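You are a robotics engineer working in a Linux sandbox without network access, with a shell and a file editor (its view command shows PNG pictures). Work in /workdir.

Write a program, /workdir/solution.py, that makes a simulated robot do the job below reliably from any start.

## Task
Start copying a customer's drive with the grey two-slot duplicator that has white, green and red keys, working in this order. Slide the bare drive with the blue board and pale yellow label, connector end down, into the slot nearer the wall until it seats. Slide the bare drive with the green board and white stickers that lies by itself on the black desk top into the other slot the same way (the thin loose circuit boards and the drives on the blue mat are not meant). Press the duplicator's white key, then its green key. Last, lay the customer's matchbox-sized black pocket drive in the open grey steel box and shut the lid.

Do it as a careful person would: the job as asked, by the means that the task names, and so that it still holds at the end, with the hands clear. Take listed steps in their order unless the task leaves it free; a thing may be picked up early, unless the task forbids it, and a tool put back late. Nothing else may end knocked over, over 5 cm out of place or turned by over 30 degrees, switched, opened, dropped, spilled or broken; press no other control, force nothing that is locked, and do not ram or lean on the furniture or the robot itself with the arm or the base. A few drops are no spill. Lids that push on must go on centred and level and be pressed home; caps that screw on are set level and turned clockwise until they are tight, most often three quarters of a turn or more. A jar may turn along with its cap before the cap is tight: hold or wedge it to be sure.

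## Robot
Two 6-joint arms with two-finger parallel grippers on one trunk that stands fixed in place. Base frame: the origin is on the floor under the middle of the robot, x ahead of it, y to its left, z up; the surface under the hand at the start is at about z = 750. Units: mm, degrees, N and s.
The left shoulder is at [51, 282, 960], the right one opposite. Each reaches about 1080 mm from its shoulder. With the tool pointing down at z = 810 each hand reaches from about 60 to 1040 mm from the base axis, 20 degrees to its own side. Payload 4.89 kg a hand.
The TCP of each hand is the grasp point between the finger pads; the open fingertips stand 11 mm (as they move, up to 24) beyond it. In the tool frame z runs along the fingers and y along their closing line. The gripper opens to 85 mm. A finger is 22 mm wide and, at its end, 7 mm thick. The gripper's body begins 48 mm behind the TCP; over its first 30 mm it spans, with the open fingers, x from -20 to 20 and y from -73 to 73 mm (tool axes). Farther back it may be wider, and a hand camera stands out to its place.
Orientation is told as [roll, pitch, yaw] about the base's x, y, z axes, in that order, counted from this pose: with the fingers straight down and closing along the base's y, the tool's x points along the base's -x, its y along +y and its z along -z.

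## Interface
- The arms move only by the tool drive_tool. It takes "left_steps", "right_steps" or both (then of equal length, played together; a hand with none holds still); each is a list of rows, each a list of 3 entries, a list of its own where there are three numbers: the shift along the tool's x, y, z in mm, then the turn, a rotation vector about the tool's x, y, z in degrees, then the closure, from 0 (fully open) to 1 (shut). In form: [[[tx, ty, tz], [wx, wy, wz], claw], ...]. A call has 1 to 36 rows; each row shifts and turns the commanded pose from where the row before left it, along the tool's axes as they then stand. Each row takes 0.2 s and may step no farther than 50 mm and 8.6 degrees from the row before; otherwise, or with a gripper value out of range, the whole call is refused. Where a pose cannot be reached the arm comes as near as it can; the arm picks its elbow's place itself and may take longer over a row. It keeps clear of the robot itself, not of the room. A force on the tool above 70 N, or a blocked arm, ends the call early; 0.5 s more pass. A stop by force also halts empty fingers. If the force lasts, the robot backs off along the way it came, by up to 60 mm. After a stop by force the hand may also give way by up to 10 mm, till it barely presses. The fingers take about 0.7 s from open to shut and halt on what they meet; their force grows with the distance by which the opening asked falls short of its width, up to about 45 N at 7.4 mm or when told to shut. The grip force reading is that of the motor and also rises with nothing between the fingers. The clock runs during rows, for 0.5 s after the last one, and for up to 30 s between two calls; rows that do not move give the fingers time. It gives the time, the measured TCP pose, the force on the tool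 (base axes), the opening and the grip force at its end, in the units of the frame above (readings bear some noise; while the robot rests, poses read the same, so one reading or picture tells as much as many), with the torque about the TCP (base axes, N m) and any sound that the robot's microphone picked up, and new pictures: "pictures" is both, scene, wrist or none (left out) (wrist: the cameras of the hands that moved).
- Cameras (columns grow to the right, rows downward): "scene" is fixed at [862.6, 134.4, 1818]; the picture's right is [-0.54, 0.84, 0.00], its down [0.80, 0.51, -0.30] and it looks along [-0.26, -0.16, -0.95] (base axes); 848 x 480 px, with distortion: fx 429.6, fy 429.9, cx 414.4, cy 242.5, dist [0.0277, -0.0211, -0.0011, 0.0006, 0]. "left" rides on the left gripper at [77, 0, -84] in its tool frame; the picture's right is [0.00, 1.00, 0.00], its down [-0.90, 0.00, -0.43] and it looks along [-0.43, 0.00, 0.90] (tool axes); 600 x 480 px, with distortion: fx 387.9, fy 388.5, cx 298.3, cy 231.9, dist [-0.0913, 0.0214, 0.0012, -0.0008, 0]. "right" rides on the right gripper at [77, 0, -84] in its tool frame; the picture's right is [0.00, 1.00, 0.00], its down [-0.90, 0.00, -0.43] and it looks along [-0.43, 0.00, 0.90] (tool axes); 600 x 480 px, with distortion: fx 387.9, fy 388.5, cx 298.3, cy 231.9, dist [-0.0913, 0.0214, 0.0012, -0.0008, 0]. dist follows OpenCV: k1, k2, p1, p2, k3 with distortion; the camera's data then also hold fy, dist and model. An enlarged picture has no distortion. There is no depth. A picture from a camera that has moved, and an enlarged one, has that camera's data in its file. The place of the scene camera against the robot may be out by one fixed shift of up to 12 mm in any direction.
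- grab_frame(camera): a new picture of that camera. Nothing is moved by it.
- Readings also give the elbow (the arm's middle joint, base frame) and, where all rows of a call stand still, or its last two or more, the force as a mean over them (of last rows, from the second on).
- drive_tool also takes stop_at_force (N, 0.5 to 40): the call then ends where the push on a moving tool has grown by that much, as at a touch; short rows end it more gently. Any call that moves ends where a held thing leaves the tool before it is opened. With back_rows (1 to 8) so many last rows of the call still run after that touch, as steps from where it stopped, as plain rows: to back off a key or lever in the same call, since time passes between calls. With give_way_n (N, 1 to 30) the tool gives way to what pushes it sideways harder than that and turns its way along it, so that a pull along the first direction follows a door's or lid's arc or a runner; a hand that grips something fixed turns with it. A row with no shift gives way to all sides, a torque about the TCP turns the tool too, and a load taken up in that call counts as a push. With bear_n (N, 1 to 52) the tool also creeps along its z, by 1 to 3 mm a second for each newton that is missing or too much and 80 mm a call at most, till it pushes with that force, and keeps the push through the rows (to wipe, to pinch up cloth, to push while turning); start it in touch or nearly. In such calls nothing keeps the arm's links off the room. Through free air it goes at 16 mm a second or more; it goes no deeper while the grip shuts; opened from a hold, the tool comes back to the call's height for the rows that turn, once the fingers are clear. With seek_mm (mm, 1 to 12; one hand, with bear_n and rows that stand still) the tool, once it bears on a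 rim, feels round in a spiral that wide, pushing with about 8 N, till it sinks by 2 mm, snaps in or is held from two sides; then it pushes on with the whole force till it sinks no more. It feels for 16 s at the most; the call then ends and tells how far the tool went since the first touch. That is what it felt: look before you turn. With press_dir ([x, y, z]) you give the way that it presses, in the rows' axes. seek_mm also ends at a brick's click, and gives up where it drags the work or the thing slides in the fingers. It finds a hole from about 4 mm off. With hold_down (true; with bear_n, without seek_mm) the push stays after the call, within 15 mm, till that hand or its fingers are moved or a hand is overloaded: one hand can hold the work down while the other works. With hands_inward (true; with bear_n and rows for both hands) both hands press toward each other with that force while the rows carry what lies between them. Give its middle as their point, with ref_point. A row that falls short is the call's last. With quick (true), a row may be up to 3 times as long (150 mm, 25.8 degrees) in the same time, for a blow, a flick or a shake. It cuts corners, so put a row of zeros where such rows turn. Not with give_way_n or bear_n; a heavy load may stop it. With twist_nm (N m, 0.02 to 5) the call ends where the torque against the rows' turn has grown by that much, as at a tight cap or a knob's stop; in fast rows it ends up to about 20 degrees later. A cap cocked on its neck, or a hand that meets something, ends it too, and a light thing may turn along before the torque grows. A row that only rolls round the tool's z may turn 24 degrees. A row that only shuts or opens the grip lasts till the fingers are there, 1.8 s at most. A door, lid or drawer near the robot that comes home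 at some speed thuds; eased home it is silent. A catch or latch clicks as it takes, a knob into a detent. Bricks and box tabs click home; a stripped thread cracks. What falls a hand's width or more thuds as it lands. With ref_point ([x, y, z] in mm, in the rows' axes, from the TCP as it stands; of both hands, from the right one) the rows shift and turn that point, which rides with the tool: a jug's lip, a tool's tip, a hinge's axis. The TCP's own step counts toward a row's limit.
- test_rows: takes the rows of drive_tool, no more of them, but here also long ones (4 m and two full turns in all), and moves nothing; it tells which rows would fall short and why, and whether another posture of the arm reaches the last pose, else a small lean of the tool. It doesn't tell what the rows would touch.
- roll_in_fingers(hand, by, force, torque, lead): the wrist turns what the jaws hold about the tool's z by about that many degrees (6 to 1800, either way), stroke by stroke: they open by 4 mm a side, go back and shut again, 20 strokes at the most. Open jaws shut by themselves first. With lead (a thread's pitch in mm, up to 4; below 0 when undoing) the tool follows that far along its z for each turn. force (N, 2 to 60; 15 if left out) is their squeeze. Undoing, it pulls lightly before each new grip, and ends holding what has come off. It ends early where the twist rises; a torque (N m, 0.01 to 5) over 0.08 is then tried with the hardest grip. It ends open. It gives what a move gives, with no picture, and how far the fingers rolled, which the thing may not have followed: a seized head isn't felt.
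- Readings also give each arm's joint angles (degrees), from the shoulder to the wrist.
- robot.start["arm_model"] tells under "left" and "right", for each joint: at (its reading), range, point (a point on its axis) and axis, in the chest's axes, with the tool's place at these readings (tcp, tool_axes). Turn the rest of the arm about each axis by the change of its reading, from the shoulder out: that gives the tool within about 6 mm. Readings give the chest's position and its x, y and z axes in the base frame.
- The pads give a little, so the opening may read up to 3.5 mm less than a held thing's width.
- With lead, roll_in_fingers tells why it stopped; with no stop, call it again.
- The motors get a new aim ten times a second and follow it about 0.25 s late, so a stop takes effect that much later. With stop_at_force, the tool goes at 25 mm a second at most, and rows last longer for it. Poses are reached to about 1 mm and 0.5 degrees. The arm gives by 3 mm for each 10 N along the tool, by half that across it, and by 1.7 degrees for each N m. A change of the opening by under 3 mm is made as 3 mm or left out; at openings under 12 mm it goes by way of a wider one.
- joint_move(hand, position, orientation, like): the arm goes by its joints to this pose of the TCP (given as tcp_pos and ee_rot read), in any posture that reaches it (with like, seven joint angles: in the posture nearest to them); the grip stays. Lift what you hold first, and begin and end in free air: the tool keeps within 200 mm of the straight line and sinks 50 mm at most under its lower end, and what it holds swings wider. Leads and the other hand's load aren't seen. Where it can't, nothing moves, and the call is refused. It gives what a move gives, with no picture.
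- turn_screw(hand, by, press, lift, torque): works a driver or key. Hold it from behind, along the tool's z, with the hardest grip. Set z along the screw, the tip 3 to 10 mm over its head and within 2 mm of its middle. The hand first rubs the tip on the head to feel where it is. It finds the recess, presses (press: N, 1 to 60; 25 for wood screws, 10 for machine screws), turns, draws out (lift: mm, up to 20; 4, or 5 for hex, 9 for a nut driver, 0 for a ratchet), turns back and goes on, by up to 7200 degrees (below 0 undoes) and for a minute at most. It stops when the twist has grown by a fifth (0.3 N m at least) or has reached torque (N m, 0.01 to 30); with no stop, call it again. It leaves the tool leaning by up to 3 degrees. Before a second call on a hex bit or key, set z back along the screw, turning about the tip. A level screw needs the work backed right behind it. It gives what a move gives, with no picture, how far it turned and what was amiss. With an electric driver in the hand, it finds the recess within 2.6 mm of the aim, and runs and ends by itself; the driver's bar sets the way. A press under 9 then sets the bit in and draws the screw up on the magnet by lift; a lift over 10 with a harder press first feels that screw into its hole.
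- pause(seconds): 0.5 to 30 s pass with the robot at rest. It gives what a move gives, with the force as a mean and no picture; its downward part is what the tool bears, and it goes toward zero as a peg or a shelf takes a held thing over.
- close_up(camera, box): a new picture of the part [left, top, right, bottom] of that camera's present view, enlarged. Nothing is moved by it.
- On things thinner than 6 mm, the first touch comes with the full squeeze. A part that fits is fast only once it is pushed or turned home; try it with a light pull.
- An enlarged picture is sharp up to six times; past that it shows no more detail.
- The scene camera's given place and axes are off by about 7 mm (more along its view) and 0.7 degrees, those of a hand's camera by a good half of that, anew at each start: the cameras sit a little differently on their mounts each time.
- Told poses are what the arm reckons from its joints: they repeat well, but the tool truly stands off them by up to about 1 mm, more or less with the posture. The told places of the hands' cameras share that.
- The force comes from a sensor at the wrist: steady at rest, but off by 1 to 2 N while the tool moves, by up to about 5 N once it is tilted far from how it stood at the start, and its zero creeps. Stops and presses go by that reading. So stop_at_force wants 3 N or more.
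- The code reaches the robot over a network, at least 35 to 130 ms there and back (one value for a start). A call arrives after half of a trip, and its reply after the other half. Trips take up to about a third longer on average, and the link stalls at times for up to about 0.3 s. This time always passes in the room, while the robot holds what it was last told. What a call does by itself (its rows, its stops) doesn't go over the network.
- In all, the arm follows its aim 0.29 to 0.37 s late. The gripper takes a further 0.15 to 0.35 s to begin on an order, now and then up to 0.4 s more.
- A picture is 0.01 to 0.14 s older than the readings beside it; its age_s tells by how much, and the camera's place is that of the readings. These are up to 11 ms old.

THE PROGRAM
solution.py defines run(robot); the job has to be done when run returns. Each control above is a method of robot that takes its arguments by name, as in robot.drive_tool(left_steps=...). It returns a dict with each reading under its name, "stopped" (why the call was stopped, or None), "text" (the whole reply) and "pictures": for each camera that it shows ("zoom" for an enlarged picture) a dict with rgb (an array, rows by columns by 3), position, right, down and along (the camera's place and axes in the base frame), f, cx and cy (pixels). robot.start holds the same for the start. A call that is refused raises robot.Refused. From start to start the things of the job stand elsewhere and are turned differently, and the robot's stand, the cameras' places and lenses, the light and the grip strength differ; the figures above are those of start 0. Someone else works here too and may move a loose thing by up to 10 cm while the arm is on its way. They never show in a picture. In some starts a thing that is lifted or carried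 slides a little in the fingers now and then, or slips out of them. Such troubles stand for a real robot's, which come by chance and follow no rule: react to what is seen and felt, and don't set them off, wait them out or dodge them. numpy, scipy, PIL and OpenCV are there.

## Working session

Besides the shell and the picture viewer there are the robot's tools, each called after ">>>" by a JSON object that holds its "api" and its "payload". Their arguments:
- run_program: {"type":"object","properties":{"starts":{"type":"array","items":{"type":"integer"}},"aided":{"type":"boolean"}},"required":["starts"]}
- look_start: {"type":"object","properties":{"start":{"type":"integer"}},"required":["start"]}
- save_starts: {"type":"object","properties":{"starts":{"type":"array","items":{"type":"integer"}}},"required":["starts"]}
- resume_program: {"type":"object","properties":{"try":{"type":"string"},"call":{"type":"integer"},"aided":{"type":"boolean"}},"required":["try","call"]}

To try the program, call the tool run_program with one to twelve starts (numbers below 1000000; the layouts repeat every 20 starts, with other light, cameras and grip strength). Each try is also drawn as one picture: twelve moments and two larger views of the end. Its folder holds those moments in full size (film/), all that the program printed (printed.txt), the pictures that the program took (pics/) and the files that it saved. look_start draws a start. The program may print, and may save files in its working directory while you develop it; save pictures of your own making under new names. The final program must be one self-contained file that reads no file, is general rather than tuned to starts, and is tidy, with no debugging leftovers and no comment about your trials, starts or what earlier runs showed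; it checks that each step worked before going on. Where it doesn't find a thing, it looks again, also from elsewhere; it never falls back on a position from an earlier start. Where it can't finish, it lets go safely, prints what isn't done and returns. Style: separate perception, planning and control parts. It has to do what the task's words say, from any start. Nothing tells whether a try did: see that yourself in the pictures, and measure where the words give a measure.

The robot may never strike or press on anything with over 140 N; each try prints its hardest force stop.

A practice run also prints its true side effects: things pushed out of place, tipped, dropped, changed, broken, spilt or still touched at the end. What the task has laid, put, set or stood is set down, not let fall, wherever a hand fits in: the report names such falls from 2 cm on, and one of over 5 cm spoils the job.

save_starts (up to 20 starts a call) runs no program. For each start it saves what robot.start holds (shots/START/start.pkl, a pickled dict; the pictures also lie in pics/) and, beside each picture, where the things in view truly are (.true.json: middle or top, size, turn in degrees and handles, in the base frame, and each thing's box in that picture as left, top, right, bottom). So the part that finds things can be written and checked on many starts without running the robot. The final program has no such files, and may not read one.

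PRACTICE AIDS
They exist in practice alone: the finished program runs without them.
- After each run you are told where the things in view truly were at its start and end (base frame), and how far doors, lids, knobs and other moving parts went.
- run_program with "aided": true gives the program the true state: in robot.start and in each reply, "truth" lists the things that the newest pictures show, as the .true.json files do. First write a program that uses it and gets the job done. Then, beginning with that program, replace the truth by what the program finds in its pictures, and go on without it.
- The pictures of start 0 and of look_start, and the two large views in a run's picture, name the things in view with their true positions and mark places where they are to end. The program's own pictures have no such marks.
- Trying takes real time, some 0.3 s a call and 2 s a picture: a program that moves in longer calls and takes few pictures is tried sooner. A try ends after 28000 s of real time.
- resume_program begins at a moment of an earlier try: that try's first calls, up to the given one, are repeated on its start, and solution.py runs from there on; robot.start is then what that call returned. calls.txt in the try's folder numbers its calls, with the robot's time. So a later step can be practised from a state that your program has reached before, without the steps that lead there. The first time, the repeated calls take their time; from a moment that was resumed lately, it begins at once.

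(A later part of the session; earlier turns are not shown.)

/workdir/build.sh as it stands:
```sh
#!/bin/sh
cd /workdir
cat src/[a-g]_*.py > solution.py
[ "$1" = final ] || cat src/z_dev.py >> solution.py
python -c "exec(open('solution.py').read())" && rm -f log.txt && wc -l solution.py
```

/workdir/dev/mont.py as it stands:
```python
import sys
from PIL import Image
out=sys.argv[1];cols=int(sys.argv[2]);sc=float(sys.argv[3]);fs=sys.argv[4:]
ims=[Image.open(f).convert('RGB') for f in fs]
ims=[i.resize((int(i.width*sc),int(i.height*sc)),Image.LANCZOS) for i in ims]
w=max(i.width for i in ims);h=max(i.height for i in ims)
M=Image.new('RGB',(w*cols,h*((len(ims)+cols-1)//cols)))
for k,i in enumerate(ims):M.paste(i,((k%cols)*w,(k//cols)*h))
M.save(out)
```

>>> {"api": "resume_program", "payload": {"try": "053_start808", "call": 62, "aided": true}}

```text
start 808: the program ran to its end; ended at 300 s after 143 calls; force stops 0; side effects: none; picture: runs/055_start808/film.png
truly, at the start (base frame, mm): old customer drive middle [850.0, 100.0, 755.0], turned 90.0 degrees; duplicator's source bay top [1048.0, 100.0, 772.0], turned -90.0 degrees; new blank drive middle [690.0, 140.0, 755.0], turned 90.0 degrees; duplicator's target bay top [1014.0, 100.0, 772.0], turned -90.0 degrees; duplicator power key middle [985.0, 144.0, 809.0], slid to -0.0 (shut 0.0, open 2.0); duplicator clone key middle [985.0, 100.0, 809.0], slid to -0.0 (shut 0.0, open 2.0); small pocket drive middle [854.0, -90.0, 755.0], turned -90.0 degrees; steel drive box top [365.0, -55.0, 753.0], turned -73.0 degrees; steel box lid middle [449.0, -30.0, 854.0], turned to 110.0 degrees (shut 0.0, open 110.0); box lock screw middle [463.0, -31.0, 898.0], turned to -0.0 degrees (shut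 0.0, open 90.0); folded blue wiping cloth middle [590.0, -85.0, 753.0], its own corners [[503.0, -21.0, 751.0], [503.0, -28.0, 753.0], [507.0, -26.0, 754.0], [511.0, -23.0, 756.0]], 27% lying open; kitchen scale tare button middle [533.0, -349.0, 769.0], slid to -0.0 (shut 0.0, open 2.0); kitchen scale middle [625.0, -305.0, 759.0], turned -97.0 degrees; black adapter plug middle [545.0, 294.0, 754.0], turned -160.0 degrees; marker pen middle [525.0, 140.0, 759.0], turned -84.0 degrees; black rubber bumper middle [620.0, 230.0, 753.0], turned -60.0 degrees
truly, at the end (base frame, mm): old customer drive middle [1048.0, 100.0, 822.0], turned -89.0 degrees; duplicator's source bay top [1048.0, 100.0, 772.0], turned -90.0 degrees; new blank drive middle [690.0, 140.0, 755.0], turned 90.0 degrees; duplicator's target bay top [1014.0, 100.0, 772.0], turned -90.0 degrees; duplicator power key middle [985.0, 144.0, 809.0], slid to -0.0 (shut 0.0, open 2.0); duplicator clone key middle [985.0, 100.0, 809.0], slid to -0.0 (shut 0.0, open 2.0); small pocket drive middle [854.0, -90.0, 755.0], turned -90.0 degrees; steel drive box top [365.0, -55.0, 753.0], turned -73.0 degrees; steel box lid middle [449.0, -30.0, 854.0], turned to 110.0 degrees (shut 0.0, open 110.0); duplicator erase key middle [985.0, 56.0, 809.0], slid to -0.0 (shut 0.0, open 2.0); drive duplicator middle [1020.0, 100.0, 779.0], turned -90.0 degrees; stray screw middle [960.0, -5.0, 752.0], turned -15.0 degrees; loose blue drive board middle [935.0, 232.0, 751.0], turned -114.0 degrees; loose green drive board middle [1025.0, -45.0, 751.0], turned -22.0 degrees; amber tape roll middle [825.0, 240.0, 759.0], turned -90.0 degrees; spray bottle middle [1040.0, 308.0, 885.0], turned -10.0 degrees
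truly, parts that move: duplicator power key slides from 0 (shut) to 2 (open) mm: -0 at the start, -0 to -0 on the way, -0 at the end; duplicator clone key slides from 0 (shut) to 2 (open) mm: -0 at the start, -0 to -0 on the way, -0 at the end; steel box lid turns from 0 (shut) to 110 (open) degrees: 110 at the start, 110 to 110 on the way, 110 at the end; box lock screw turns from 0 (shut) to 90 (open) degrees: -0 at the start, -0 to -0 on the way, -0 at the end; kitchen scale tare button slides from 0 (shut) to 2 (open) mm: -0 at the start, -0 to -0 on the way, -0 at the end; duplicator erase key slides from 0 (shut) to 2 (open) mm: -0 at the start, -0 to -0 on the way, -0 at the end; spray bottle trigger turns from 0 (shut) to 20 (open) degrees: -0 at the start, -0 to -0 on the way, -0 at the end; bottom left small parts cabinet drawer slides from 0 (shut) to 125 (open) mm: 0 at the start, 0 to 0 on the way, 0 at the end
blue True
-30 [(35, True, True), (35, True, True), (42, True, True), (42, True, True), (55, True, True), (55, True, True), (70, True, False), (70, True, False)]
-10 [(35, True, True), (35, True, True), (42, True, True), (42, True, True), (55, True, True), (55, True, True), (70, True, False), (70, True, False)]
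```

```bash
cd /workdir && rm -rf src_v9 && cp -r src src_v9 && ./build.sh final && cp solution.py dev/final_v9.py && diff dev/final_v8.py solution.py; awk 'length>120' solution.py; python -m pyflakes solution.py 2>/dev/null; python -c "import ast;ast.parse(open('solution.py').read())"; grep -n "open(\|pickle\|truth" solution.py | grep -v "open_to\|OPEN"
```

```text
1744 solution.py
685c685
< DRIVE_LIFTS, POCKET_LIFT = (25.0, 85.0, 140.0), 48.0
---
> DRIVE_LIFTS, POCKET_LIFT, DRAW_BACK = (25.0, 85.0, 140.0), 48.0, 50.0
741c741
<     """The tool pose drawn back along the camera's line of sight."""
---
>     """The tool pose moved back along the camera's line of sight."""
744a745,749
> def drawn_back(tool, margin=0.0):
>     """The tool pose drawn back along the fingers until they are clear of what was between them."""
>     return tool @ shift(z=-45 - margin)
> 
> 
897a903
>     approach = [] if lies_flat(shape, pose) else [drawn_back(tool, margin=10)]
901c907
<             yield Plan([lead, post, tool], swing + rest, (grip, onward))
---
>             yield Plan([lead, post, *approach, tool], swing + rest, (grip, onward))
911c917
<     """Two series of tool poses that carry a load, this high over the desk, above the poses that are its stops.
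---
>     """Series of tool poses that carry a load, this high over the desk, above the poses that are its stops.
913,914c919,920
<     The load does all its turning on the way to the first stop, one way round or the other. Meanwhile
<     it comes a little toward the robot, since the arm has to stretch to turn its wrist.
---
>     The load does all its turning on the way to the first stop, one way round or the other. Meanwhile it comes
>     a little toward the robot, since the arm has to stretch to turn its wrist; the later routes draw it back at once.
924c930
<     for change in (short, short - [np.copysign(360, short[0]), 0, 0]):
---
>     for back, change in itertools.product((0, DRAW_BACK), (short, short - [np.copysign(360, short[0]), 0, 0])):
930c936
<             pose[0, 3] -= min(abs(change[0]), 180) / 6 * np.sin(np.pi * part)
---
>             pose[0, 3] -= min(abs(change[0]), 180) / 6 * np.sin(np.pi * part) + back * (1 - part ** 2)
1175a1182,1183
>         if self.load:
>             self.dead_ends.append(self.trail[0])
1263c1271
<         elif self.feel(shut @ shift(z=-45), shut @ shift(z=-1.5), force=5, stride=3.0):
---
>         elif self.feel(drawn_back(shut), shut @ shift(z=-1.5), force=5, stride=3.0):
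1292c1300
<         self.move(self.pose @ shift(z=-45), stride=10.0)
---
>         self.move(drawn_back(self.pose), stride=10.0)
1654,1658c1662
<         try:
<             laid = hand.set_out(box_plans(hand.load, hand.pose, box), upto=-1).choice
<         except NoWay:
<             hand.dead_ends.append(hand.trail[0])
<             raise
---
>         laid = hand.set_out(box_plans(hand.load, hand.pose, box), upto=-1).choice
```

>>> {"api": "run_program", "payload": {"starts": [900,901,902,903,904,905,906,907,908,909]}}

```text
start 900: the program ran to its end; ended at 370 s after 221 calls; force stops 0; side effects: none; picture: runs/056_start900/film.png
truly, at the start (base frame, mm): old customer drive middle [850.0, 50.0, 755.0], turned 90.0 degrees; duplicator's source bay top [1048.0, 50.0, 772.0], turned -90.0 degrees; new blank drive middle [690.0, 90.0, 755.0], turned 90.0 degrees; duplicator's target bay top [1014.0, 50.0, 772.0], turned -90.0 degrees; duplicator power key middle [985.0, 94.0, 809.0], slid to -0.0 (shut 0.0, open 2.0); duplicator clone key middle [985.0, 50.0, 809.0], slid to -0.0 (shut 0.0, open 2.0); small pocket drive middle [854.0, -140.0, 755.0], turned -90.0 degrees; steel drive box top [420.0, -107.0, 753.0], turned 176.0 degrees; steel box lid middle [414.0, -195.0, 854.0], turned to 110.0 degrees (shut 0.0, open 110.0); box lock screw middle [408.0, -208.0, 898.0], turned to -0.0 degrees (shut 0.0, open 90.0); folded blue wiping cloth middle [590.0, -135.0, 753.0], its own corners [[503.0, -71.0, 751.0], [503.0, -78.0, 753.0], [507.0, -76.0, 754.0], [511.0, -73.0, 756.0]], 27% lying open; black adapter plug middle [545.0, 244.0, 754.0], turned -160.0 degrees; steel drive box middle [420.0, -100.0, 767.0], turned 176.0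 degrees; marker pen middle [525.0, 90.0, 759.0], turned -84.0 degrees; black rubber bumper middle [620.0, 180.0, 753.0], turned -60.0 degrees; black rubber bumper middle [632.0, 158.0, 753.0], turned 10.0 degrees
truly, at the end (base frame, mm): old customer drive middle [1047.0, 50.0, 822.0], turned -90.0 degrees; duplicator's source bay top [1048.0, 50.0, 772.0], turned -90.0 degrees; new blank drive middle [1013.0, 50.0, 822.0], turned -90.0 degrees; duplicator's target bay top [1014.0, 50.0, 772.0], turned -90.0 degrees; duplicator power key middle [985.0, 94.0, 809.0], slid to -0.0 (shut 0.0, open 2.0); duplicator clone key middle [985.0, 50.0, 809.0], slid to -0.0 (shut 0.0, open 2.0); small pocket drive middle [425.0, -99.0, 757.0], turned -90.0 degrees; steel drive box top [420.0, -107.0, 753.0], turned 176.0 degrees; steel box lid middle [420.0, -97.0, 786.0], turned to -0.0 degrees (shut 0.0, open 110.0); kitchen scale tare button middle [533.0, -399.0, 769.0], slid to -0.0 (shut 0.0, open 2.0); mouse main button middle [624.0, 446.0, 787.0], slid to -0.0 (shut 0.0, open 1.0); mouse menu button middle [625.0, 422.0, 787.0], slid to -0.0 (shut 0.0, open 1.0); keyboard right arrow key middle [564.0, 529.0, 771.0], slid to -0.0 (shut 0.0, open 3.0); black wireless mouse middle [599.0, 432.0, 772.0], turned -86.0 degrees; mouse wheel middle [627.0, 434.0, 783.0], turned to 0.0 degrees (shut 0.0, open 360.0); keyboard down arrow key middle [564.0, 548.0, 771.0], slid to -0.0 (shut 0.0, open 3.0)
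truly, parts that move: duplicator power key slides from 0 (shut) to 2 (open) mm: -0 at the start, -0 to 1.8 on the way, -0 at the end; duplicator clone key slides from 0 (shut) to 2 (open) mm: -0 at the start, -0 to 1.9 on the way, -0 at the end; steel box lid turns from 0 (shut) to 110 (open) degrees: 110 at the start, -0 to 110 on the way, -0 at the end; box lock screw turns from 0 (shut) to 90 (open) degrees: -0 at the start, -0 to -0 on the way, 0 at the end; kitchen scale tare button slides from 0 (shut) to 2 (open) mm: -0 at the start, -0 to -0 on the way, -0 at the end; mouse menu button slides from 0 (shut) to 1 (open) mm: -0 at the start, -0 to -0 on the way, -0 at the end; mouse main button slides from 0 (shut) to 1 (open) mm: -0 at the start, -0 to -0 on the way, -0 at the end; keyboard right arrow key slides from 0 (shut) to 3 (open) mm: -0 at the start, -0 to -0 on the way, -0 at the end
All steps are done.

start 901: the program ran to its end; ended at 546 s after 347 calls; force stops 0; side effects: none; picture: runs/056_start901/film.png
truly, at the start (base frame, mm): old customer drive middle [850.0, 50.0, 755.0], turned 90.0 degrees; duplicator's source bay top [1048.0, 50.0, 772.0], turned -90.0 degrees; new blank drive middle [690.0, 90.0, 755.0], turned 90.0 degrees; duplicator's target bay top [1014.0, 50.0, 772.0], turned -90.0 degrees; duplicator power key middle [985.0, 94.0, 809.0], slid to -0.0 (shut 0.0, open 2.0); duplicator clone key middle [985.0, 50.0, 809.0], slid to -0.0 (shut 0.0, open 2.0); small pocket drive middle [854.0, -140.0, 755.0], turned -90.0 degrees; steel drive box top [386.0, -103.0, 753.0], turned -50.0 degrees; steel box lid middle [453.0, -45.0, 854.0], turned to 110.0 degrees (shut 0.0, open 110.0); box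 lock screw middle [466.0, -40.0, 898.0], turned to -0.0 degrees (shut 0.0, open 90.0); kitchen scale middle [625.0, -355.0, 759.0], turned -97.0 degrees; kitchen scale tare button middle [533.0, -399.0, 769.0], slid to -0.0 (shut 0.0, open 2.0); white screw pot middle [750.0, -235.0, 770.0], turned -90.0 degrees; black adapter plug middle [545.0, 244.0, 754.0], turned -160.0 degrees; marker pen middle [525.0, 90.0, 759.0], turned -84.0 degrees; rubber stamp middle [810.0, -415.0, 788.0], turned -85.0 degrees
truly, at the end (base frame, mm): old customer drive middle [1047.0, 50.0, 822.0], turned -90.0 degrees; duplicator's source bay top [1048.0, 50.0, 772.0], turned -90.0 degrees; new blank drive middle [1013.0, 50.0, 822.0], turned -90.0 degrees; duplicator's target bay top [1014.0, 50.0, 772.0], turned -90.0 degrees; duplicator power key middle [985.0, 94.0, 809.0], slid to -0.0 (shut 0.0, open 2.0); duplicator clone key middle [985.0, 50.0, 809.0], slid to -0.0 (shut 0.0, open 2.0); small pocket drive middle [386.0, -108.0, 757.0], turned -90.0 degrees; steel drive box top [387.0, -101.0, 753.0], turned -50.0 degrees; steel box lid middle [379.0, -108.0, 786.0], turned to -0.0 degrees (shut 0.0, open 110.0); kitchen scale tare button middle [533.0, -399.0, 769.0], slid to -0.0 (shut 0.0, open 2.0); mouse main button middle [624.0, 446.0, 787.0], slid to -0.0 (shut 0.0, open 1.0); mouse menu button middle [625.0, 422.0, 787.0], slid to -0.0 (shut 0.0, open 1.0); black wireless mouse middle [599.0, 432.0, 772.0], turned -86.0 degrees; mouse wheel middle [627.0, 434.0, 783.0], turned to 0.0 degrees (shut 0.0, open 360.0); kitchen scale middle [625.0, -355.0, 759.0], turned -97.0 degrees; black adapter plug middle [545.0, 244.0, 754.0], turned -160.0 degrees
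truly, parts that move: duplicator power key slides from 0 (shut) to 2 (open) mm: -0 at the start, -0 to 1.9 on the way, -0 at the end; duplicator clone key slides from 0 (shut) to 2 (open) mm: -0 at the start, -0 to 1.8 on the way, -0 at the end; steel box lid turns from 0 (shut) to 110 (open) degrees: 110 at the start, -0 to 110 on the way, -0 at the end; box lock screw turns from 0 (shut) to 90 (open) degrees: -0 at the start, -0 to -0 on the way, 0 at the end; kitchen scale tare button slides from 0 (shut) to 2 (open) mm: -0 at the start, -0 to -0 on the way, -0 at the end; mouse main button slides from 0 (shut) to 1 (open) mm: -0 at the start, -0 to -0 on the way, -0 at the end; mouse menu button slides from 0 (shut) to 1 (open) mm: -0 at the start, -0 to -0 on the way, -0 at the end; keyboard right arrow key slides from 0 (shut) to 3 (open) mm: -0 at the start, -0 to -0 on the way, -0 at the end
Setback while trying to seat the blue drive in the far slot: the blue drive slipped out of the fingers
Setback while trying to lay the pocket drive in the box: the pocket drive slipped out of the fingers
All steps are done.

start 902: the program ran to its end; ended at 486 s after 250 calls; force stops 0; side effects: none; picture: runs/056_start902/film.png
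truly, at the start (base frame, mm): old customer drive middle [850.0, 50.0, 755.0], turned 90.0 degrees; duplicator's source bay top [1048.0, 50.0, 772.0], turned -90.0 degrees; new blank drive middle [690.0, 90.0, 755.0], turned 90.0 degrees; duplicator's target bay top [1014.0, 50.0, 772.0], turned -90.0 degrees; duplicator power key middle [985.0, 94.0, 809.0], slid to -0.0 (shut 0.0, open 2.0); duplicator clone key middle [985.0, 50.0, 809.0], slid to -0.0 (shut 0.0, open 2.0); small pocket drive middle [854.0, -140.0, 755.0], turned -90.0 degrees; steel drive box top [387.0, -123.0, 753.0], turned -19.0 degrees; steel box lid middle [416.0, -40.0, 854.0], turned to 110.0 degrees (shut 0.0, open 110.0); box lock screw middle [425.0, -29.0, 898.0], turned to -0.0 degrees (shut 0.0, open 90.0); black adapter plug middle [545.0, 244.0, 754.0], turned -160.0 degrees; black rubber bumper middle [620.0, 180.0, 753.0], turned -60.0 degrees; black rubber bumper middle [632.0, 158.0, 753.0], turned 10.0 degrees; free grey cable end middle [677.0, 245.0, 753.0], turned 172.0 degrees; marker pen middle [525.0, 90.0, 759.0], turned -84.0 degrees; second grey cable end middle [712.0, 245.0, 753.0], turned -170.0 degrees
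truly, at the end (base frame, mm): old customer drive middle [1047.0, 50.0, 822.0], turned -90.0 degrees; new blank drive middle [1015.0, 50.0, 822.0], turned -90.0 degrees; duplicator power key middle [985.0, 94.0, 809.0], slid to -0.0 (shut 0.0, open 2.0); duplicator clone key middle [985.0, 50.0, 809.0], slid to -0.0 (shut 0.0, open 2.0); steel drive box top [387.0, -123.0, 753.0], turned -19.0 degrees; steel box lid middle [384.0, -133.0, 786.0], turned to -0.0 degrees (shut 0.0, open 110.0); kitchen scale tare button middle [533.0, -399.0, 769.0], slid to -0.0 (shut 0.0, open 2.0); mouse main button middle [624.0, 446.0, 787.0], slid to -0.0 (shut 0.0, open 1.0); mouse menu button middle [625.0, 422.0, 787.0], slid to -0.0 (shut 0.0, open 1.0); keyboard right arrow key middle [564.0, 528.0, 771.0], slid to -0.0 (shut 0.0, open 3.0); black wireless mouse middle [599.0, 432.0, 772.0], turned -86.0 degrees; keyboard down arrow key middle [564.0, 547.0, 771.0], slid to -0.0 (shut 0.0, open 3.0); keyboard page down key middle [583.0, 528.0, 772.0], slid to -0.0 (shut 0.0, open 3.0); keyboard up arrow key middle [583.0, 547.0, 772.0], slid to -0.0 (shut 0.0, open 3.0); keyboard left arrow key middle [564.0, 567.0, 771.0], slid to -0.0 (shut 0.0, open 3.0); keyboard page up key middle [602.0, 528.0, 774.0], slid to -0.0 (shut 0.0, open 3.0)
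truly, parts that move: duplicator power key slides from 0 (shut) to 2 (open) mm: -0 at the start, -0 to 1.9 on the way, -0 at the end; duplicator clone key slides from 0 (shut) to 2 (open) mm: -0 at the start, -0 to 1.7 on the way, -0 at the end; steel box lid turns from 0 (shut) to 110 (open) degrees: 110 at the start, -0 to 110 on the way, -0 at the end; box lock screw turns from 0 (shut) to 90 (open) degrees: -0 at the start, -0 to -0 on the way, 0 at the end; kitchen scale tare button slides from 0 (shut) to 2 (open) mm: -0 at the start, -0 to -0 on the way, -0 at the end; mouse main button slides from 0 (shut) to 1 (open) mm: -0 at the start, -0 to -0 on the way, -0 at the end; mouse menu button slides from 0 (shut) to 1 (open) mm: -0 at the start, -0 to -0 on the way, -0 at the end; keyboard right arrow key slides from 0 (shut) to 3 (open) mm: -0 at the start, -0 to -0 on the way, -0 at the end
Setback while trying to seat the green drive in the near slot: the green drive is not to be seen where it was
All steps are done.

start 903: the program ran to its end; ended at 452 s after 249 calls; force stops 0; side effects: none; picture: runs/056_start903/film.png
truly, at the start (base frame, mm): old customer drive middle [850.0, 50.0, 755.0], turned 90.0 degrees; duplicator's source bay top [1048.0, 50.0, 772.0], turned -90.0 degrees; new blank drive middle [690.0, 90.0, 755.0], turned 90.0 degrees; duplicator's target bay top [1014.0, 50.0, 772.0], turned -90.0 degrees; duplicator power key middle [985.0, 94.0, 809.0], slid to -0.0 (shut 0.0, open 2.0); duplicator clone key middle [985.0, 50.0, 809.0], slid to -0.0 (shut 0.0, open 2.0); small pocket drive middle [854.0, -140.0, 755.0], turned -90.0 degrees; steel drive box top [355.0, -33.0, 753.0], turned -78.0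 degrees; steel box lid middle [441.0, -14.0, 854.0], turned to 110.0 degrees (shut 0.0, open 110.0); free grey cable end middle [677.0, 245.0, 753.0], turned 172.0 degrees; second grey cable end middle [712.0, 245.0, 753.0], turned -170.0 degrees; mouse menu button middle [625.0, 422.0, 787.0], slid to -0.0 (shut 0.0, open 1.0); black rubber bumper middle [620.0, 180.0, 753.0], turned -60.0 degrees; mouse wheel middle [627.0, 434.0, 783.0], turned to 0.0 degrees (shut 0.0, open 360.0); black rubber bumper middle [632.0, 158.0, 753.0], turned 10.0 degrees; black adapter plug middle [545.0, 244.0, 754.0], turned -160.0 degrees
truly, at the end (base frame, mm): old customer drive middle [1047.0, 50.0, 822.0], turned -90.0 degrees; duplicator's source bay top [1048.0, 50.0, 772.0], turned -90.0 degrees; new blank drive middle [1012.0, 51.0, 822.0], turned -90.0 degrees; duplicator's target bay top [1014.0, 50.0, 772.0], turned -90.0 degrees; duplicator power key middle [985.0, 94.0, 809.0], slid to -0.0 (shut 0.0, open 2.0); duplicator clone key middle [985.0, 50.0, 809.0], slid to -0.0 (shut 0.0, open 2.0); steel drive box top [356.0, -33.0, 753.0], turned -78.0 degrees; steel box lid middle [346.0, -35.0, 786.0], turned to -0.0 degrees (shut 0.0, open 110.0); kitchen scale tare button middle [533.0, -399.0, 769.0], slid to -0.0 (shut 0.0, open 2.0); mouse main button middle [624.0, 446.0, 787.0], slid to -0.0 (shut 0.0, open 1.0); mouse menu button middle [625.0, 422.0, 787.0], slid to -0.0 (shut 0.0, open 1.0); keyboard right arrow key middle [564.0, 528.0, 771.0], slid to -0.0 (shut 0.0, open 3.0); black wireless mouse middle [599.0, 432.0, 772.0], turned -86.0 degrees; keyboard down arrow key middle [564.0, 547.0, 771.0], slid to -0.0 (shut 0.0, open 3.0); keyboard page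 down key middle [583.0, 528.0, 772.0], slid to -0.0 (shut 0.0, open 3.0); keyboard up arrow key middle [583.0, 547.0, 772.0], slid to -0.0 (shut 0.0, open 3.0)
truly, parts that move: duplicator power key slides from 0 (shut) to 2 (open) mm: -0 at the start, -0 to 2 on the way, -0 at the end; duplicator clone key slides from 0 (shut) to 2 (open) mm: -0 at the start, -0 to 1.9 on the way, -0 at the end; steel box lid turns from 0 (shut) to 110 (open) degrees: 110 at the start, -0 to 110 on the way, -0 at the end; mouse menu button slides from 0 (shut) to 1 (open) mm: -0 at the start, -0 to -0 on the way, -0 at the end; mouse wheel turns from 0 (shut) to 360 (open) degrees: 0 at the start, 0 to 0 on the way, 0 at the end; kitchen scale tare button slides from 0 (shut) to 2 (open) mm: -0 at the start, -0 to -0 on the way, -0 at the end; mouse main button slides from 0 (shut) to 1 (open) mm: -0 at the start, -0 to -0 on the way, -0 at the end; keyboard right arrow key slides from 0 (shut) to 3 (open) mm: -0 at the start, -0 to -0 on the way, -0 at the end
Setback while trying to seat the green drive in the near slot: the green drive slipped out of the fingers
All steps are done.

start 904: the program ran to its end; ended at 415 s after 222 calls; force stops 0; side effects: none; picture: runs/056_start904/film.png
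truly, at the start (base frame, mm): old customer drive middle [850.0, 50.0, 755.0], turned 90.0 degrees; duplicator's source bay top [1048.0, 50.0, 772.0], turned -90.0 degrees; new blank drive middle [690.0, 90.0, 755.0], turned 90.0 degrees; duplicator's target bay top [1014.0, 50.0, 772.0], turned -90.0 degrees; duplicator power key middle [985.0, 94.0, 809.0], slid to -0.0 (shut 0.0, open 2.0); duplicator clone key middle [985.0, 50.0, 809.0], slid to -0.0 (shut 0.0, open 2.0); small pocket drive middle [854.0, -140.0, 755.0], turned -90.0 degrees; steel drive box top [365.0, -128.0, 753.0], turned -113.0 degrees; steel box lid middle [447.0, -162.0, 854.0], turned to 110.0 degrees (shut 0.0, open 110.0); white screw pot middle [750.0, -235.0, 770.0], turned -90.0 degrees; kitchen scale middle [625.0, -355.0, 759.0], turned -97.0 degrees; rubber stamp middle [810.0, -415.0, 788.0], turned -85.0 degrees; kitchen scale tare button middle [533.0, -399.0, 769.0], slid to -0.0 (shut 0.0, open 2.0); folded blue wiping cloth middle [590.0, -135.0, 753.0], its own corners [[503.0, -71.0, 751.0], [503.0, -78.0, 753.0], [507.0, -76.0, 754.0], [511.0, -73.0, 756.0]], 27% lying open; steel parts dish middle [875.0, -275.0, 771.0], turned -90.0 degrees; black rubber bumper middle [885.0, -385.0, 753.0], turned -35.0 degrees
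truly, at the end (base frame, mm): old customer drive middle [1047.0, 50.0, 822.0], turned -90.0 degrees; duplicator's source bay top [1048.0, 50.0, 772.0], turned -90.0 degrees; new blank drive middle [1013.0, 49.0, 822.0], turned -90.0 degrees; duplicator's target bay top [1014.0, 50.0, 772.0], turned -90.0 degrees; duplicator power key middle [985.0, 94.0, 809.0], slid to -0.0 (shut 0.0, open 2.0); duplicator clone key middle [985.0, 50.0, 809.0], slid to -0.0 (shut 0.0, open 2.0); steel drive box top [365.0, -128.0, 753.0], turned -113.0 degrees; steel box lid middle [356.0, -124.0, 786.0], turned to -0.0 degrees (shut 0.0, open 110.0); kitchen scale tare button middle [533.0, -399.0, 769.0], slid to -0.0 (shut 0.0, open 2.0); mouse main button middle [624.0, 446.0, 787.0], slid to -0.0 (shut 0.0, open 1.0); mouse menu button middle [625.0, 422.0, 787.0], slid to -0.0 (shut 0.0, open 1.0); keyboard right arrow key middle [564.0, 528.0, 771.0], slid to -0.0 (shut 0.0, open 3.0); black wireless mouse middle [599.0, 432.0, 772.0], turned -86.0 degrees; keyboard down arrow key middle [564.0, 547.0, 771.0], slid to -0.0 (shut 0.0, open 3.0); keyboard page down key middle [583.0, 528.0, 772.0], slid to -0.0 (shut 0.0, open 3.0); keyboard up arrow key middle [583.0, 547.0, 772.0], slid to -0.0 (shut 0.0, open 3.0)
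truly, parts that move: duplicator power key slides from 0 (shut) to 2 (open) mm: -0 at the start, -0 to 2 on the way, -0 at the end; duplicator clone key slides from 0 (shut) to 2 (open) mm: -0 at the start, -0 to 1.8 on the way, -0 at the end; steel box lid turns from 0 (shut) to 110 (open) degrees: 110 at the start, -0 to 110 on the way, -0 at the end; kitchen scale tare button slides from 0 (shut) to 2 (open) mm: -0 at the start, -0 to -0 on the way, -0 at the end; mouse main button slides from 0 (shut) to 1 (open) mm: -0 at the start, -0 to -0 on the way, -0 at the end; mouse menu button slides from 0 (shut) to 1 (open) mm: -0 at the start, -0 to -0 on the way, -0 at the end; keyboard right arrow key slides from 0 (shut) to 3 (open) mm: -0 at the start, -0 to -0 on the way, -0 at the end; mouse wheel turns from 0 (shut) to 360 (open) degrees: 0 at the start, 0 to 0 on the way, 0 at the end
All steps are done.

start 905: the program ran to its end; ended at 391 s after 219 calls; force stops 0; side effects: none; picture: runs/056_start905/film.png
truly, at the start (base frame, mm): old customer drive middle [850.0, 50.0, 755.0], turned 90.0 degrees; duplicator's source bay top [1048.0, 50.0, 772.0], turned -90.0 degrees; new blank drive middle [690.0, 90.0, 755.0], turned 90.0 degrees; duplicator's target bay top [1014.0, 50.0, 772.0], turned -90.0 degrees; duplicator power key middle [985.0, 94.0, 809.0], slid to -0.0 (shut 0.0, open 2.0); duplicator clone key middle [985.0, 50.0, 809.0], slid to -0.0 (shut 0.0, open 2.0); small pocket drive middle [854.0, -140.0, 755.0], turned -90.0 degrees; steel drive box top [427.0, -138.0, 753.0], turned -79.0 degrees; steel box lid middle [513.0, -120.0, 854.0], turned to 110.0 degrees (shut 0.0, open 110.0); box lock screw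 middle [527.0, -122.0, 898.0], turned to -0.0 degrees (shut 0.0, open 90.0); black adapter plug middle [545.0, 244.0, 754.0], turned -160.0 degrees; monitor power button middle [807.0, 411.0, 971.0], slid to -0.0 (shut 0.0, open 1.0); kitchen scale middle [625.0, -355.0, 759.0], turned -97.0 degrees; black rubber bumper middle [620.0, 180.0, 753.0], turned -60.0 degrees; white screw pot middle [750.0, -235.0, 770.0], turned -90.0 degrees; marker pen middle [525.0, 90.0, 759.0], turned -84.0 degrees
truly, at the end (base frame, mm): old customer drive middle [1047.0, 50.0, 822.0], turned -90.0 degrees; duplicator's source bay top [1048.0, 50.0, 772.0], turned -90.0 degrees; new blank drive middle [1013.0, 50.0, 822.0], turned -90.0 degrees; duplicator power key middle [985.0, 94.0, 809.0], slid to -0.0 (shut 0.0, open 2.0); duplicator clone key middle [985.0, 50.0, 809.0], slid to -0.0 (shut 0.0, open 2.0); steel drive box top [427.0, -138.0, 753.0], turned -79.0 degrees; steel box lid middle [417.0, -140.0, 786.0], turned to -0.0 degrees (shut 0.0, open 110.0); kitchen scale tare button middle [533.0, -399.0, 769.0], slid to -0.0 (shut 0.0, open 2.0); mouse main button middle [624.0, 446.0, 787.0], slid to -0.0 (shut 0.0, open 1.0); mouse menu button middle [625.0, 422.0, 787.0], slid to -0.0 (shut 0.0, open 1.0); keyboard right arrow key middle [564.0, 528.0, 771.0], slid to -0.0 (shut 0.0, open 3.0); black wireless mouse middle [599.0, 432.0, 772.0], turned -86.0 degrees; keyboard down arrow key middle [564.0, 547.0, 771.0], slid to -0.0 (shut 0.0, open 3.0); keyboard page down key middle [583.0, 528.0, 772.0], slid to -0.0 (shut 0.0, open 3.0); keyboard up arrow key middle [583.0, 547.0, 772.0], slid to -0.0 (shut 0.0, open 3.0); keyboard left arrow key middle [564.0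, 567.0, 771.0], slid to -0.0 (shut 0.0, open 3.0)
truly, parts that move: duplicator power key slides from 0 (shut) to 2 (open) mm: -0 at the start, -0 to 1.9 on the way, -0 at the end; duplicator clone key slides from 0 (shut) to 2 (open) mm: -0 at the start, -0 to 1.9 on the way, -0 at the end; steel box lid turns from 0 (shut) to 110 (open) degrees: 110 at the start, -0 to 110 on the way, -0 at the end; box lock screw turns from 0 (shut) to 90 (open) degrees: -0 at the start, -0 to -0 on the way, 0 at the end; monitor power button slides from 0 (shut) to 1 (open) mm: -0 at the start, -0 to -0 on the way, -0 at the end; kitchen scale tare button slides from 0 (shut) to 2 (open) mm: -0 at the start, -0 to -0 on the way, -0 at the end; mouse menu button slides from 0 (shut) to 1 (open) mm: -0 at the start, -0 to -0 on the way, -0 at the end; mouse main button slides from 0 (shut) to 1 (open) mm: -0 at the start, -0 to -0 on the way, -0 at the end
All steps are done.

start 906: the program ran to its end; ended at 447 s after 245 calls; force stops 0; side effects: none; picture: runs/056_start906/film.png
truly, at the start (base frame, mm): old customer drive middle [850.0, 50.0, 755.0], turned 90.0 degrees; duplicator's source bay top [1048.0, 50.0, 772.0], turned -90.0 degrees; new blank drive middle [690.0, 90.0, 755.0], turned 90.0 degrees; duplicator's target bay top [1014.0, 50.0, 772.0], turned -90.0 degrees; duplicator power key middle [985.0, 94.0, 809.0], slid to -0.0 (shut 0.0, open 2.0); duplicator clone key middle [985.0, 50.0, 809.0], slid to -0.0 (shut 0.0, open 2.0); small pocket drive middle [854.0, -140.0, 755.0], turned -90.0 degrees; steel drive box top [396.0, -124.0, 753.0], turned -36.0 degrees; steel box lid middle [449.0, -53.0, 854.0], turned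 to 110.0 degrees (shut 0.0, open 110.0); monitor power button middle [807.0, 411.0, 971.0], slid to -0.0 (shut 0.0, open 1.0); black adapter plug middle [545.0, 244.0, 754.0], turned -160.0 degrees; mouse menu button middle [625.0, 422.0, 787.0], slid to -0.0 (shut 0.0, open 1.0); black rubber bumper middle [620.0, 180.0, 753.0], turned -60.0 degrees; mouse wheel middle [627.0, 434.0, 783.0], turned to 0.0 degrees (shut 0.0, open 360.0); free grey cable end middle [677.0, 245.0, 753.0], turned 172.0 degrees; black rubber bumper middle [632.0, 158.0, 753.0], turned 10.0 degrees
truly, at the end (base frame, mm): old customer drive middle [1046.0, 50.0, 822.0], turned -90.0 degrees; duplicator's source bay top [1048.0, 50.0, 772.0], turned -90.0 degrees; new blank drive middle [1014.0, 50.0, 822.0], turned -90.0 degrees; duplicator's target bay top [1014.0, 50.0, 772.0], turned -90.0 degrees; duplicator power key middle [985.0, 94.0, 809.0], slid to -0.0 (shut 0.0, open 2.0); duplicator clone key middle [985.0, 50.0, 809.0], slid to -0.0 (shut 0.0, open 2.0); small pocket drive middle [396.0, -127.0, 757.0], turned -66.0 degrees; steel drive box top [397.0, -124.0, 753.0], turned -36.0 degrees; steel box lid middle [390.0, -132.0, 786.0], turned to -0.0 degrees (shut 0.0, open 110.0); kitchen scale tare button middle [533.0, -399.0, 769.0], slid to -0.0 (shut 0.0, open 2.0); mouse main button middle [624.0, 446.0, 787.0], slid to -0.0 (shut 0.0, open 1.0); mouse menu button middle [625.0, 422.0, 787.0], slid to -0.0 (shut 0.0, open 1.0); keyboard right arrow key middle [564.0, 528.0, 771.0], slid to -0.0 (shut 0.0, open 3.0); black wireless mouse middle [599.0, 432.0, 772.0], turned -86.0 degrees; keyboard down arrow key middle [564.0, 547.0, 771.0], slid to -0.0 (shut 0.0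, open 3.0); keyboard page down key middle [583.0, 528.0, 772.0], slid to -0.0 (shut 0.0, open 3.0)
truly, parts that move: duplicator power key slides from 0 (shut) to 2 (open) mm: -0 at the start, -0 to 1.9 on the way, -0 at the end; duplicator clone key slides from 0 (shut) to 2 (open) mm: -0 at the start, -0 to 1.7 on the way, -0 at the end; steel box lid turns from 0 (shut) to 110 (open) degrees: 110 at the start, -0 to 110 on the way, -0 at the end; monitor power button slides from 0 (shut) to 1 (open) mm: -0 at the start, -0 to -0 on the way, -0 at the end; mouse menu button slides from 0 (shut) to 1 (open) mm: -0 at the start, -0 to -0 on the way, -0 at the end; mouse wheel turns from 0 (shut) to 360 (open) degrees: 0 at the start, 0 to 0 on the way, 0 at the end; kitchen scale tare button slides from 0 (shut) to 2 (open) mm: -0 at the start, -0 to -0 on the way, -0 at the end; mouse main button slides from 0 (shut) to 1 (open) mm: -0 at the start, -0 to -0 on the way, -0 at the end
Setback while trying to lay the pocket drive in the box: the pocket drive is not to be seen where it was
All steps are done.

start 907: the program ran to its end; ended at 561 s after 387 calls; force stops 0; side effects: none; picture: runs/056_start907/film.png
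truly, at the start (base frame, mm): old customer drive middle [850.0, 50.0, 755.0], turned 90.0 degrees; duplicator's source bay top [1009.0, 51.0, 772.0], turned -93.0 degrees; new blank drive middle [690.0, 90.0, 755.0], turned 90.0 degrees; duplicator's target bay top [975.0, 52.0, 772.0], turned -93.0 degrees; duplicator power key middle [948.0, 98.0, 809.0], slid to -0.0 (shut 0.0, open 2.0); duplicator clone key middle [946.0, 54.0, 809.0], slid to -0.0 (shut 0.0, open 2.0); small pocket drive middle [854.0, -140.0, 755.0], turned -90.0 degrees; steel drive box top [356.0, -58.0, 753.0], turned -155.0 degrees; steel box lid middle [394.0, -138.0, 854.0], turned to 110.0 degrees (shut 0.0, open 110.0); box lock screw middle [395.0, -152.0, 898.0], turned to -0.0 degrees (shut 0.0, open 90.0); black adapter plug middle [545.0, 244.0, 754.0], turned -160.0 degrees; black rubber bumper middle [620.0, 180.0, 753.0], turned -60.0 degrees; folded blue wiping cloth middle [590.0, -135.0, 753.0], its own corners [[503.0, -71.0, 751.0], [503.0, -78.0, 753.0], [507.0, -76.0, 754.0], [511.0, -73.0, 756.0]], 27% lying open; marker pen middle [525.0, 90.0, 759.0], turned -84.0 degrees; black rubber bumper middle [632.0, 158.0, 753.0], turned 10.0 degrees; mouse menu button middle [625.0, 422.0, 787.0], slid to -0.0 (shut 0.0, open 1.0)
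truly, at the end (base frame, mm): old customer drive middle [1008.0, 50.0, 822.0], turned -93.0 degrees; duplicator's source bay top [1009.0, 51.0, 772.0], turned -93.0 degrees; new blank drive middle [974.0, 53.0, 822.0], turned -93.0 degrees; duplicator's target bay top [975.0, 52.0, 772.0], turned -93.0 degrees; duplicator power key middle [948.0, 98.0, 809.0], slid to -0.0 (shut 0.0, open 2.0); duplicator clone key middle [946.0, 54.0, 809.0], slid to -0.0 (shut 0.0, open 2.0); steel drive box top [356.0, -58.0, 753.0], turned -155.0 degrees; steel box lid middle [352.0, -49.0, 786.0], turned to -0.0 degrees (shut 0.0, open 110.0); kitchen scale tare button middle [533.0, -399.0, 769.0], slid to -0.0 (shut 0.0, open 2.0); mouse menu button middle [625.0, 422.0, 787.0], slid to -0.0 (shut 0.0, open 1.0); mouse main button middle [624.0, 446.0, 787.0], slid to -0.0 (shut 0.0, open 1.0); keyboard right arrow key middle [564.0, 529.0, 771.0], slid to -0.0 (shut 0.0, open 3.0); black wireless mouse middle [599.0, 432.0, 772.0], turned -86.0 degrees; keyboard down arrow key middle [564.0, 548.0, 771.0], slid to -0.0 (shut 0.0, open 3.0); keyboard page down key middle [583.0, 528.0, 772.0], slid to -0.0 (shut 0.0, open 3.0); keyboard up arrow key middle [583.0, 547.0, 772.0], slid to -0.0 (shut 0.0, open 3.0)
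truly, parts that move: duplicator power key slides from 0 (shut) to 2 (open) mm: -0 at the start, -0 to 1.9 on the way, -0 at the end; duplicator clone key slides from 0 (shut) to 2 (open) mm: -0 at the start, -0 to 1.8 on the way, -0 at the end; steel box lid turns from 0 (shut) to 110 (open) degrees: 110 at the start, -0 to 110 on the way, -0 at the end; box lock screw turns from 0 (shut) to 90 (open) degrees: -0 at the start, -0 to -0 on the way, 0 at the end; mouse menu button slides from 0 (shut) to 1 (open) mm: -0 at the start, -0 to -0 on the way, -0 at the end; kitchen scale tare button slides from 0 (shut) to 2 (open) mm: -0 at the start, -0 to -0 on the way, -0 at the end; mouse main button slides from 0 (shut) to 1 (open) mm: -0 at the start, -0 to -0 on the way, -0 at the end; keyboard right arrow key slides from 0 (shut) to 3 (open) mm: -0 at the start, -0 to -0 on the way, -0 at the end
Setback while trying to seat the green drive in the near slot: the green drive slipped out of the fingers
Setback while trying to seat the green drive in the near slot: the green drive slipped out of the fingers
Setback while trying to seat the green drive in the near slot: the left hand has no way to its goal
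All steps are done.

start 908: the program ran to its end; ended at 401 s after 226 calls; force stops 0; side effects: none; picture: runs/056_start908/film.png
truly, at the start (base frame, mm): old customer drive middle [850.0, 100.0, 755.0], turned 90.0 degrees; duplicator's source bay top [1048.0, 100.0, 772.0], turned -90.0 degrees; new blank drive middle [690.0, 140.0, 755.0], turned 90.0 degrees; duplicator's target bay top [1014.0, 100.0, 772.0], turned -90.0 degrees; duplicator power key middle [985.0, 144.0, 809.0], slid to -0.0 (shut 0.0, open 2.0); duplicator clone key middle [985.0, 100.0, 809.0], slid to -0.0 (shut 0.0, open 2.0); small pocket drive middle [854.0, -90.0, 755.0], turned -90.0 degrees; steel drive box top [365.0, -55.0, 753.0], turned -73.0 degrees; steel box lid middle [449.0, -30.0, 854.0], turned to 110.0 degrees (shut 0.0, open 110.0); monitor power button middle [807.0, 461.0, 971.0], slid to -0.0 (shut 0.0, open 1.0); box lock screw middle [463.0, -30.0, 898.0], turned to -0.0 degrees (shut 0.0, open 90.0); mouse menu button middle [625.0, 472.0, 787.0], slid to -0.0 (shut 0.0, open 1.0); mouse wheel middle [627.0, 484.0, 783.0], turned to 0.0 degrees (shut 0.0, open 360.0); mouse main button middle [624.0, 496.0, 787.0], slid to -0.0 (shut 0.0, open 1.0); black adapter plug middle [545.0, 294.0, 754.0], turned -160.0 degrees; black wireless mouse middle [599.0, 482.0, 772.0], turned -86.0 degrees
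truly, at the end (base frame, mm): old customer drive middle [1047.0, 100.0, 822.0], turned -90.0 degrees; new blank drive middle [1013.0, 100.0, 822.0], turned -90.0 degrees; duplicator's target bay top [1014.0, 100.0, 772.0], turned -90.0 degrees; duplicator power key middle [985.0, 144.0, 809.0], slid to -0.0 (shut 0.0, open 2.0); duplicator clone key middle [985.0, 100.0, 809.0], slid to -0.0 (shut 0.0, open 2.0); small pocket drive middle [362.0, -58.0, 757.0], turned -91.0 degrees; steel drive box top [365.0, -55.0, 753.0], turned -73.0 degrees; steel box lid middle [355.0, -58.0, 786.0], turned to -0.0 degrees (shut 0.0, open 110.0); kitchen scale tare button middle [533.0, -349.0, 769.0], slid to -0.0 (shut 0.0, open 2.0); mouse menu button middle [625.0, 472.0, 787.0], slid to -0.0 (shut 0.0, open 1.0); mouse main button middle [624.0, 496.0, 787.0], slid to -0.0 (shut 0.0, open 1.0); black wireless mouse middle [599.0, 482.0, 772.0], turned -86.0 degrees; black adapter plug middle [545.0, 294.0, 754.0], turned -160.0 degrees; kitchen scale middle [625.0, -305.0, 759.0], turned -97.0 degrees
truly, parts that move: duplicator power key slides from 0 (shut) to 2 (open) mm: -0 at the start, -0 to 1.7 on the way, -0 at the end; duplicator clone key slides from 0 (shut) to 2 (open) mm: -0 at the start, -0 to 1.7 on the way, -0 at the end; steel box lid turns from 0 (shut) to 110 (open) degrees: 110 at the start, -0 to 110 on the way, -0 at the end; monitor power button slides from 0 (shut) to 1 (open) mm: -0 at the start, -0 to -0 on the way, -0 at the end; box lock screw turns from 0 (shut) to 90 (open) degrees: -0 at the start, -0 to -0 on the way, 0 at the end; mouse menu button slides from 0 (shut) to 1 (open) mm: -0 at the start, -0 to -0 on the way, -0 at the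 end; mouse wheel turns from 0 (shut) to 360 (open) degrees: 0 at the start, 0 to 0 on the way, 0 at the end; mouse main button slides from 0 (shut) to 1 (open) mm: -0 at the start, -0 to -0 on the way, -0 at the end
All steps are done.

start 909: the program ran to its end; ended at 384 s after 221 calls; force stops 0; side effects: none; picture: runs/056_start909/film.png
truly, at the start (base frame, mm): old customer drive middle [850.0, 50.0, 755.0], turned 90.0 degrees; duplicator's source bay top [1041.0, 50.0, 772.0], turned -84.0 degrees; new blank drive middle [690.0, 90.0, 755.0], turned 90.0 degrees; duplicator's target bay top [1007.0, 46.0, 772.0], turned -84.0 degrees; duplicator power key middle [974.0, 87.0, 809.0], slid to -0.0 (shut 0.0, open 2.0); duplicator clone key middle [978.0, 43.0, 809.0], slid to -0.0 (shut 0.0, open 2.0); small pocket drive middle [854.0, -140.0, 755.0], turned -90.0 degrees; steel drive box top [388.0, 9.0, 753.0], turned -138.0 degrees; steel box lid middle [447.0, -57.0, 854.0], turned to 110.0 degrees (shut 0.0, open 110.0); monitor power button middle [807.0, 411.0, 971.0], slid to -0.0 (shut 0.0, open 1.0); box lock screw middle [452.0, -69.0, 898.0], turned to -0.0 degrees (shut 0.0, open 90.0); mouse menu button middle [625.0, 422.0, 787.0], slid to -0.0 (shut 0.0, open 1.0); mouse main button middle [624.0, 446.0, 787.0], slid to -0.0 (shut 0.0, open 1.0); mouse wheel middle [627.0, 434.0, 783.0], turned to 0.0 degrees (shut 0.0, open 360.0); black wireless mouse middle [599.0, 432.0, 772.0], turned -86.0 degrees; mint earbud case lid middle [773.0, 432.0, 778.0], turned to -0.0 degrees (shut 0.0, open 125.0)
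truly, at the end (base frame, mm): old customer drive middle [1043.0, 49.0, 822.0], turned -84.0 degrees; duplicator's source bay top [1041.0, 50.0, 772.0], turned -84.0 degrees; new blank drive middle [1007.0, 47.0, 822.0], turned -84.0 degrees; duplicator's target bay top [1007.0, 46.0, 772.0], turned -84.0 degrees; duplicator power key middle [974.0, 87.0, 809.0], slid to -0.0 (shut 0.0, open 2.0); duplicator clone key middle [978.0, 43.0, 809.0], slid to -0.0 (shut 0.0, open 2.0); small pocket drive middle [388.0, 16.0, 757.0], turned -90.0 degrees; steel drive box top [388.0, 9.0, 753.0], turned -138.0 degrees; steel box lid middle [381.0, 16.0, 786.0], turned to -0.0 degrees (shut 0.0, open 110.0); kitchen scale tare button middle [533.0, -399.0, 769.0], slid to -0.0 (shut 0.0, open 2.0); mouse menu button middle [625.0, 422.0, 787.0], slid to -0.0 (shut 0.0, open 1.0); mouse main button middle [624.0, 446.0, 787.0], slid to -0.0 (shut 0.0, open 1.0); keyboard right arrow key middle [564.0, 528.0, 771.0], slid to -0.0 (shut 0.0, open 3.0); black wireless mouse middle [599.0, 432.0, 772.0], turned -86.0 degrees; mouse wheel middle [627.0, 434.0, 783.0], turned to 0.0 degrees (shut 0.0, open 360.0); keyboard down arrow key middle [564.0, 547.0, 771.0], slid to -0.0 (shut 0.0, open 3.0)
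truly, parts that move: duplicator power key slides from 0 (shut) to 2 (open) mm: -0 at the start, -0 to 1.8 on the way, -0 at the end; duplicator clone key slides from 0 (shut) to 2 (open) mm: -0 at the start, -0 to 2 on the way, -0 at the end; steel box lid turns from 0 (shut) to 110 (open) degrees: 110 at the start, -0 to 110 on the way, -0 at the end; monitor power button slides from 0 (shut) to 1 (open) mm: -0 at the start, -0 to -0 on the way, -0 at the end; box lock screw turns from 0 (shut) to 90 (open) degrees: -0 at the start, -0 to -0 on the way, 0 at the end; mouse menu button slides from 0 (shut) to 1 (open) mm: -0 at the start, -0 to -0 on the way, -0 at the end; mouse main button slides from 0 (shut) to 1 (open) mm: -0 at the start, -0 to -0 on the way, -0 at the end; mouse wheel turns from 0 (shut) to 360 (open) degrees: 0 at the start, 0 to 0 on the way, 0 at the end
All steps are done.
```

```bash
cd /workdir && cat /tmp/mont.py; python /tmp/mont.py 056
```

```text
import glob, cv2, numpy as np, sys
runs = sorted(glob.glob('runs/%s_start*' % sys.argv[1]))
def tile(kind, idx, crop):
    out=[]
    for r in runs:
        f = sorted(glob.glob(r+'/pics/*_%s.png'%kind))[idx]
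        im = cv2.imread(f)[crop]
        im = cv2.resize(im,(380,300),interpolation=cv2.INTER_AREA)
        cv2.putText(im, r.split('start')[1], (5,22), 0, 0.7, (0,255,255), 2)
        out.append(im)
    while len(out)%4: out.append(0*out[0])
    return np.vstack([np.hstack(out[i:i+4]) for i in range(0,len(out),4)])
cv2.imwrite('pics/fin_dup.png', tile('left', -1, np.s_[40:360, 100:500]))
cv2.imwrite('pics/fin_box.png', tile('right', -3, np.s_[0:400, 50:550]))
```

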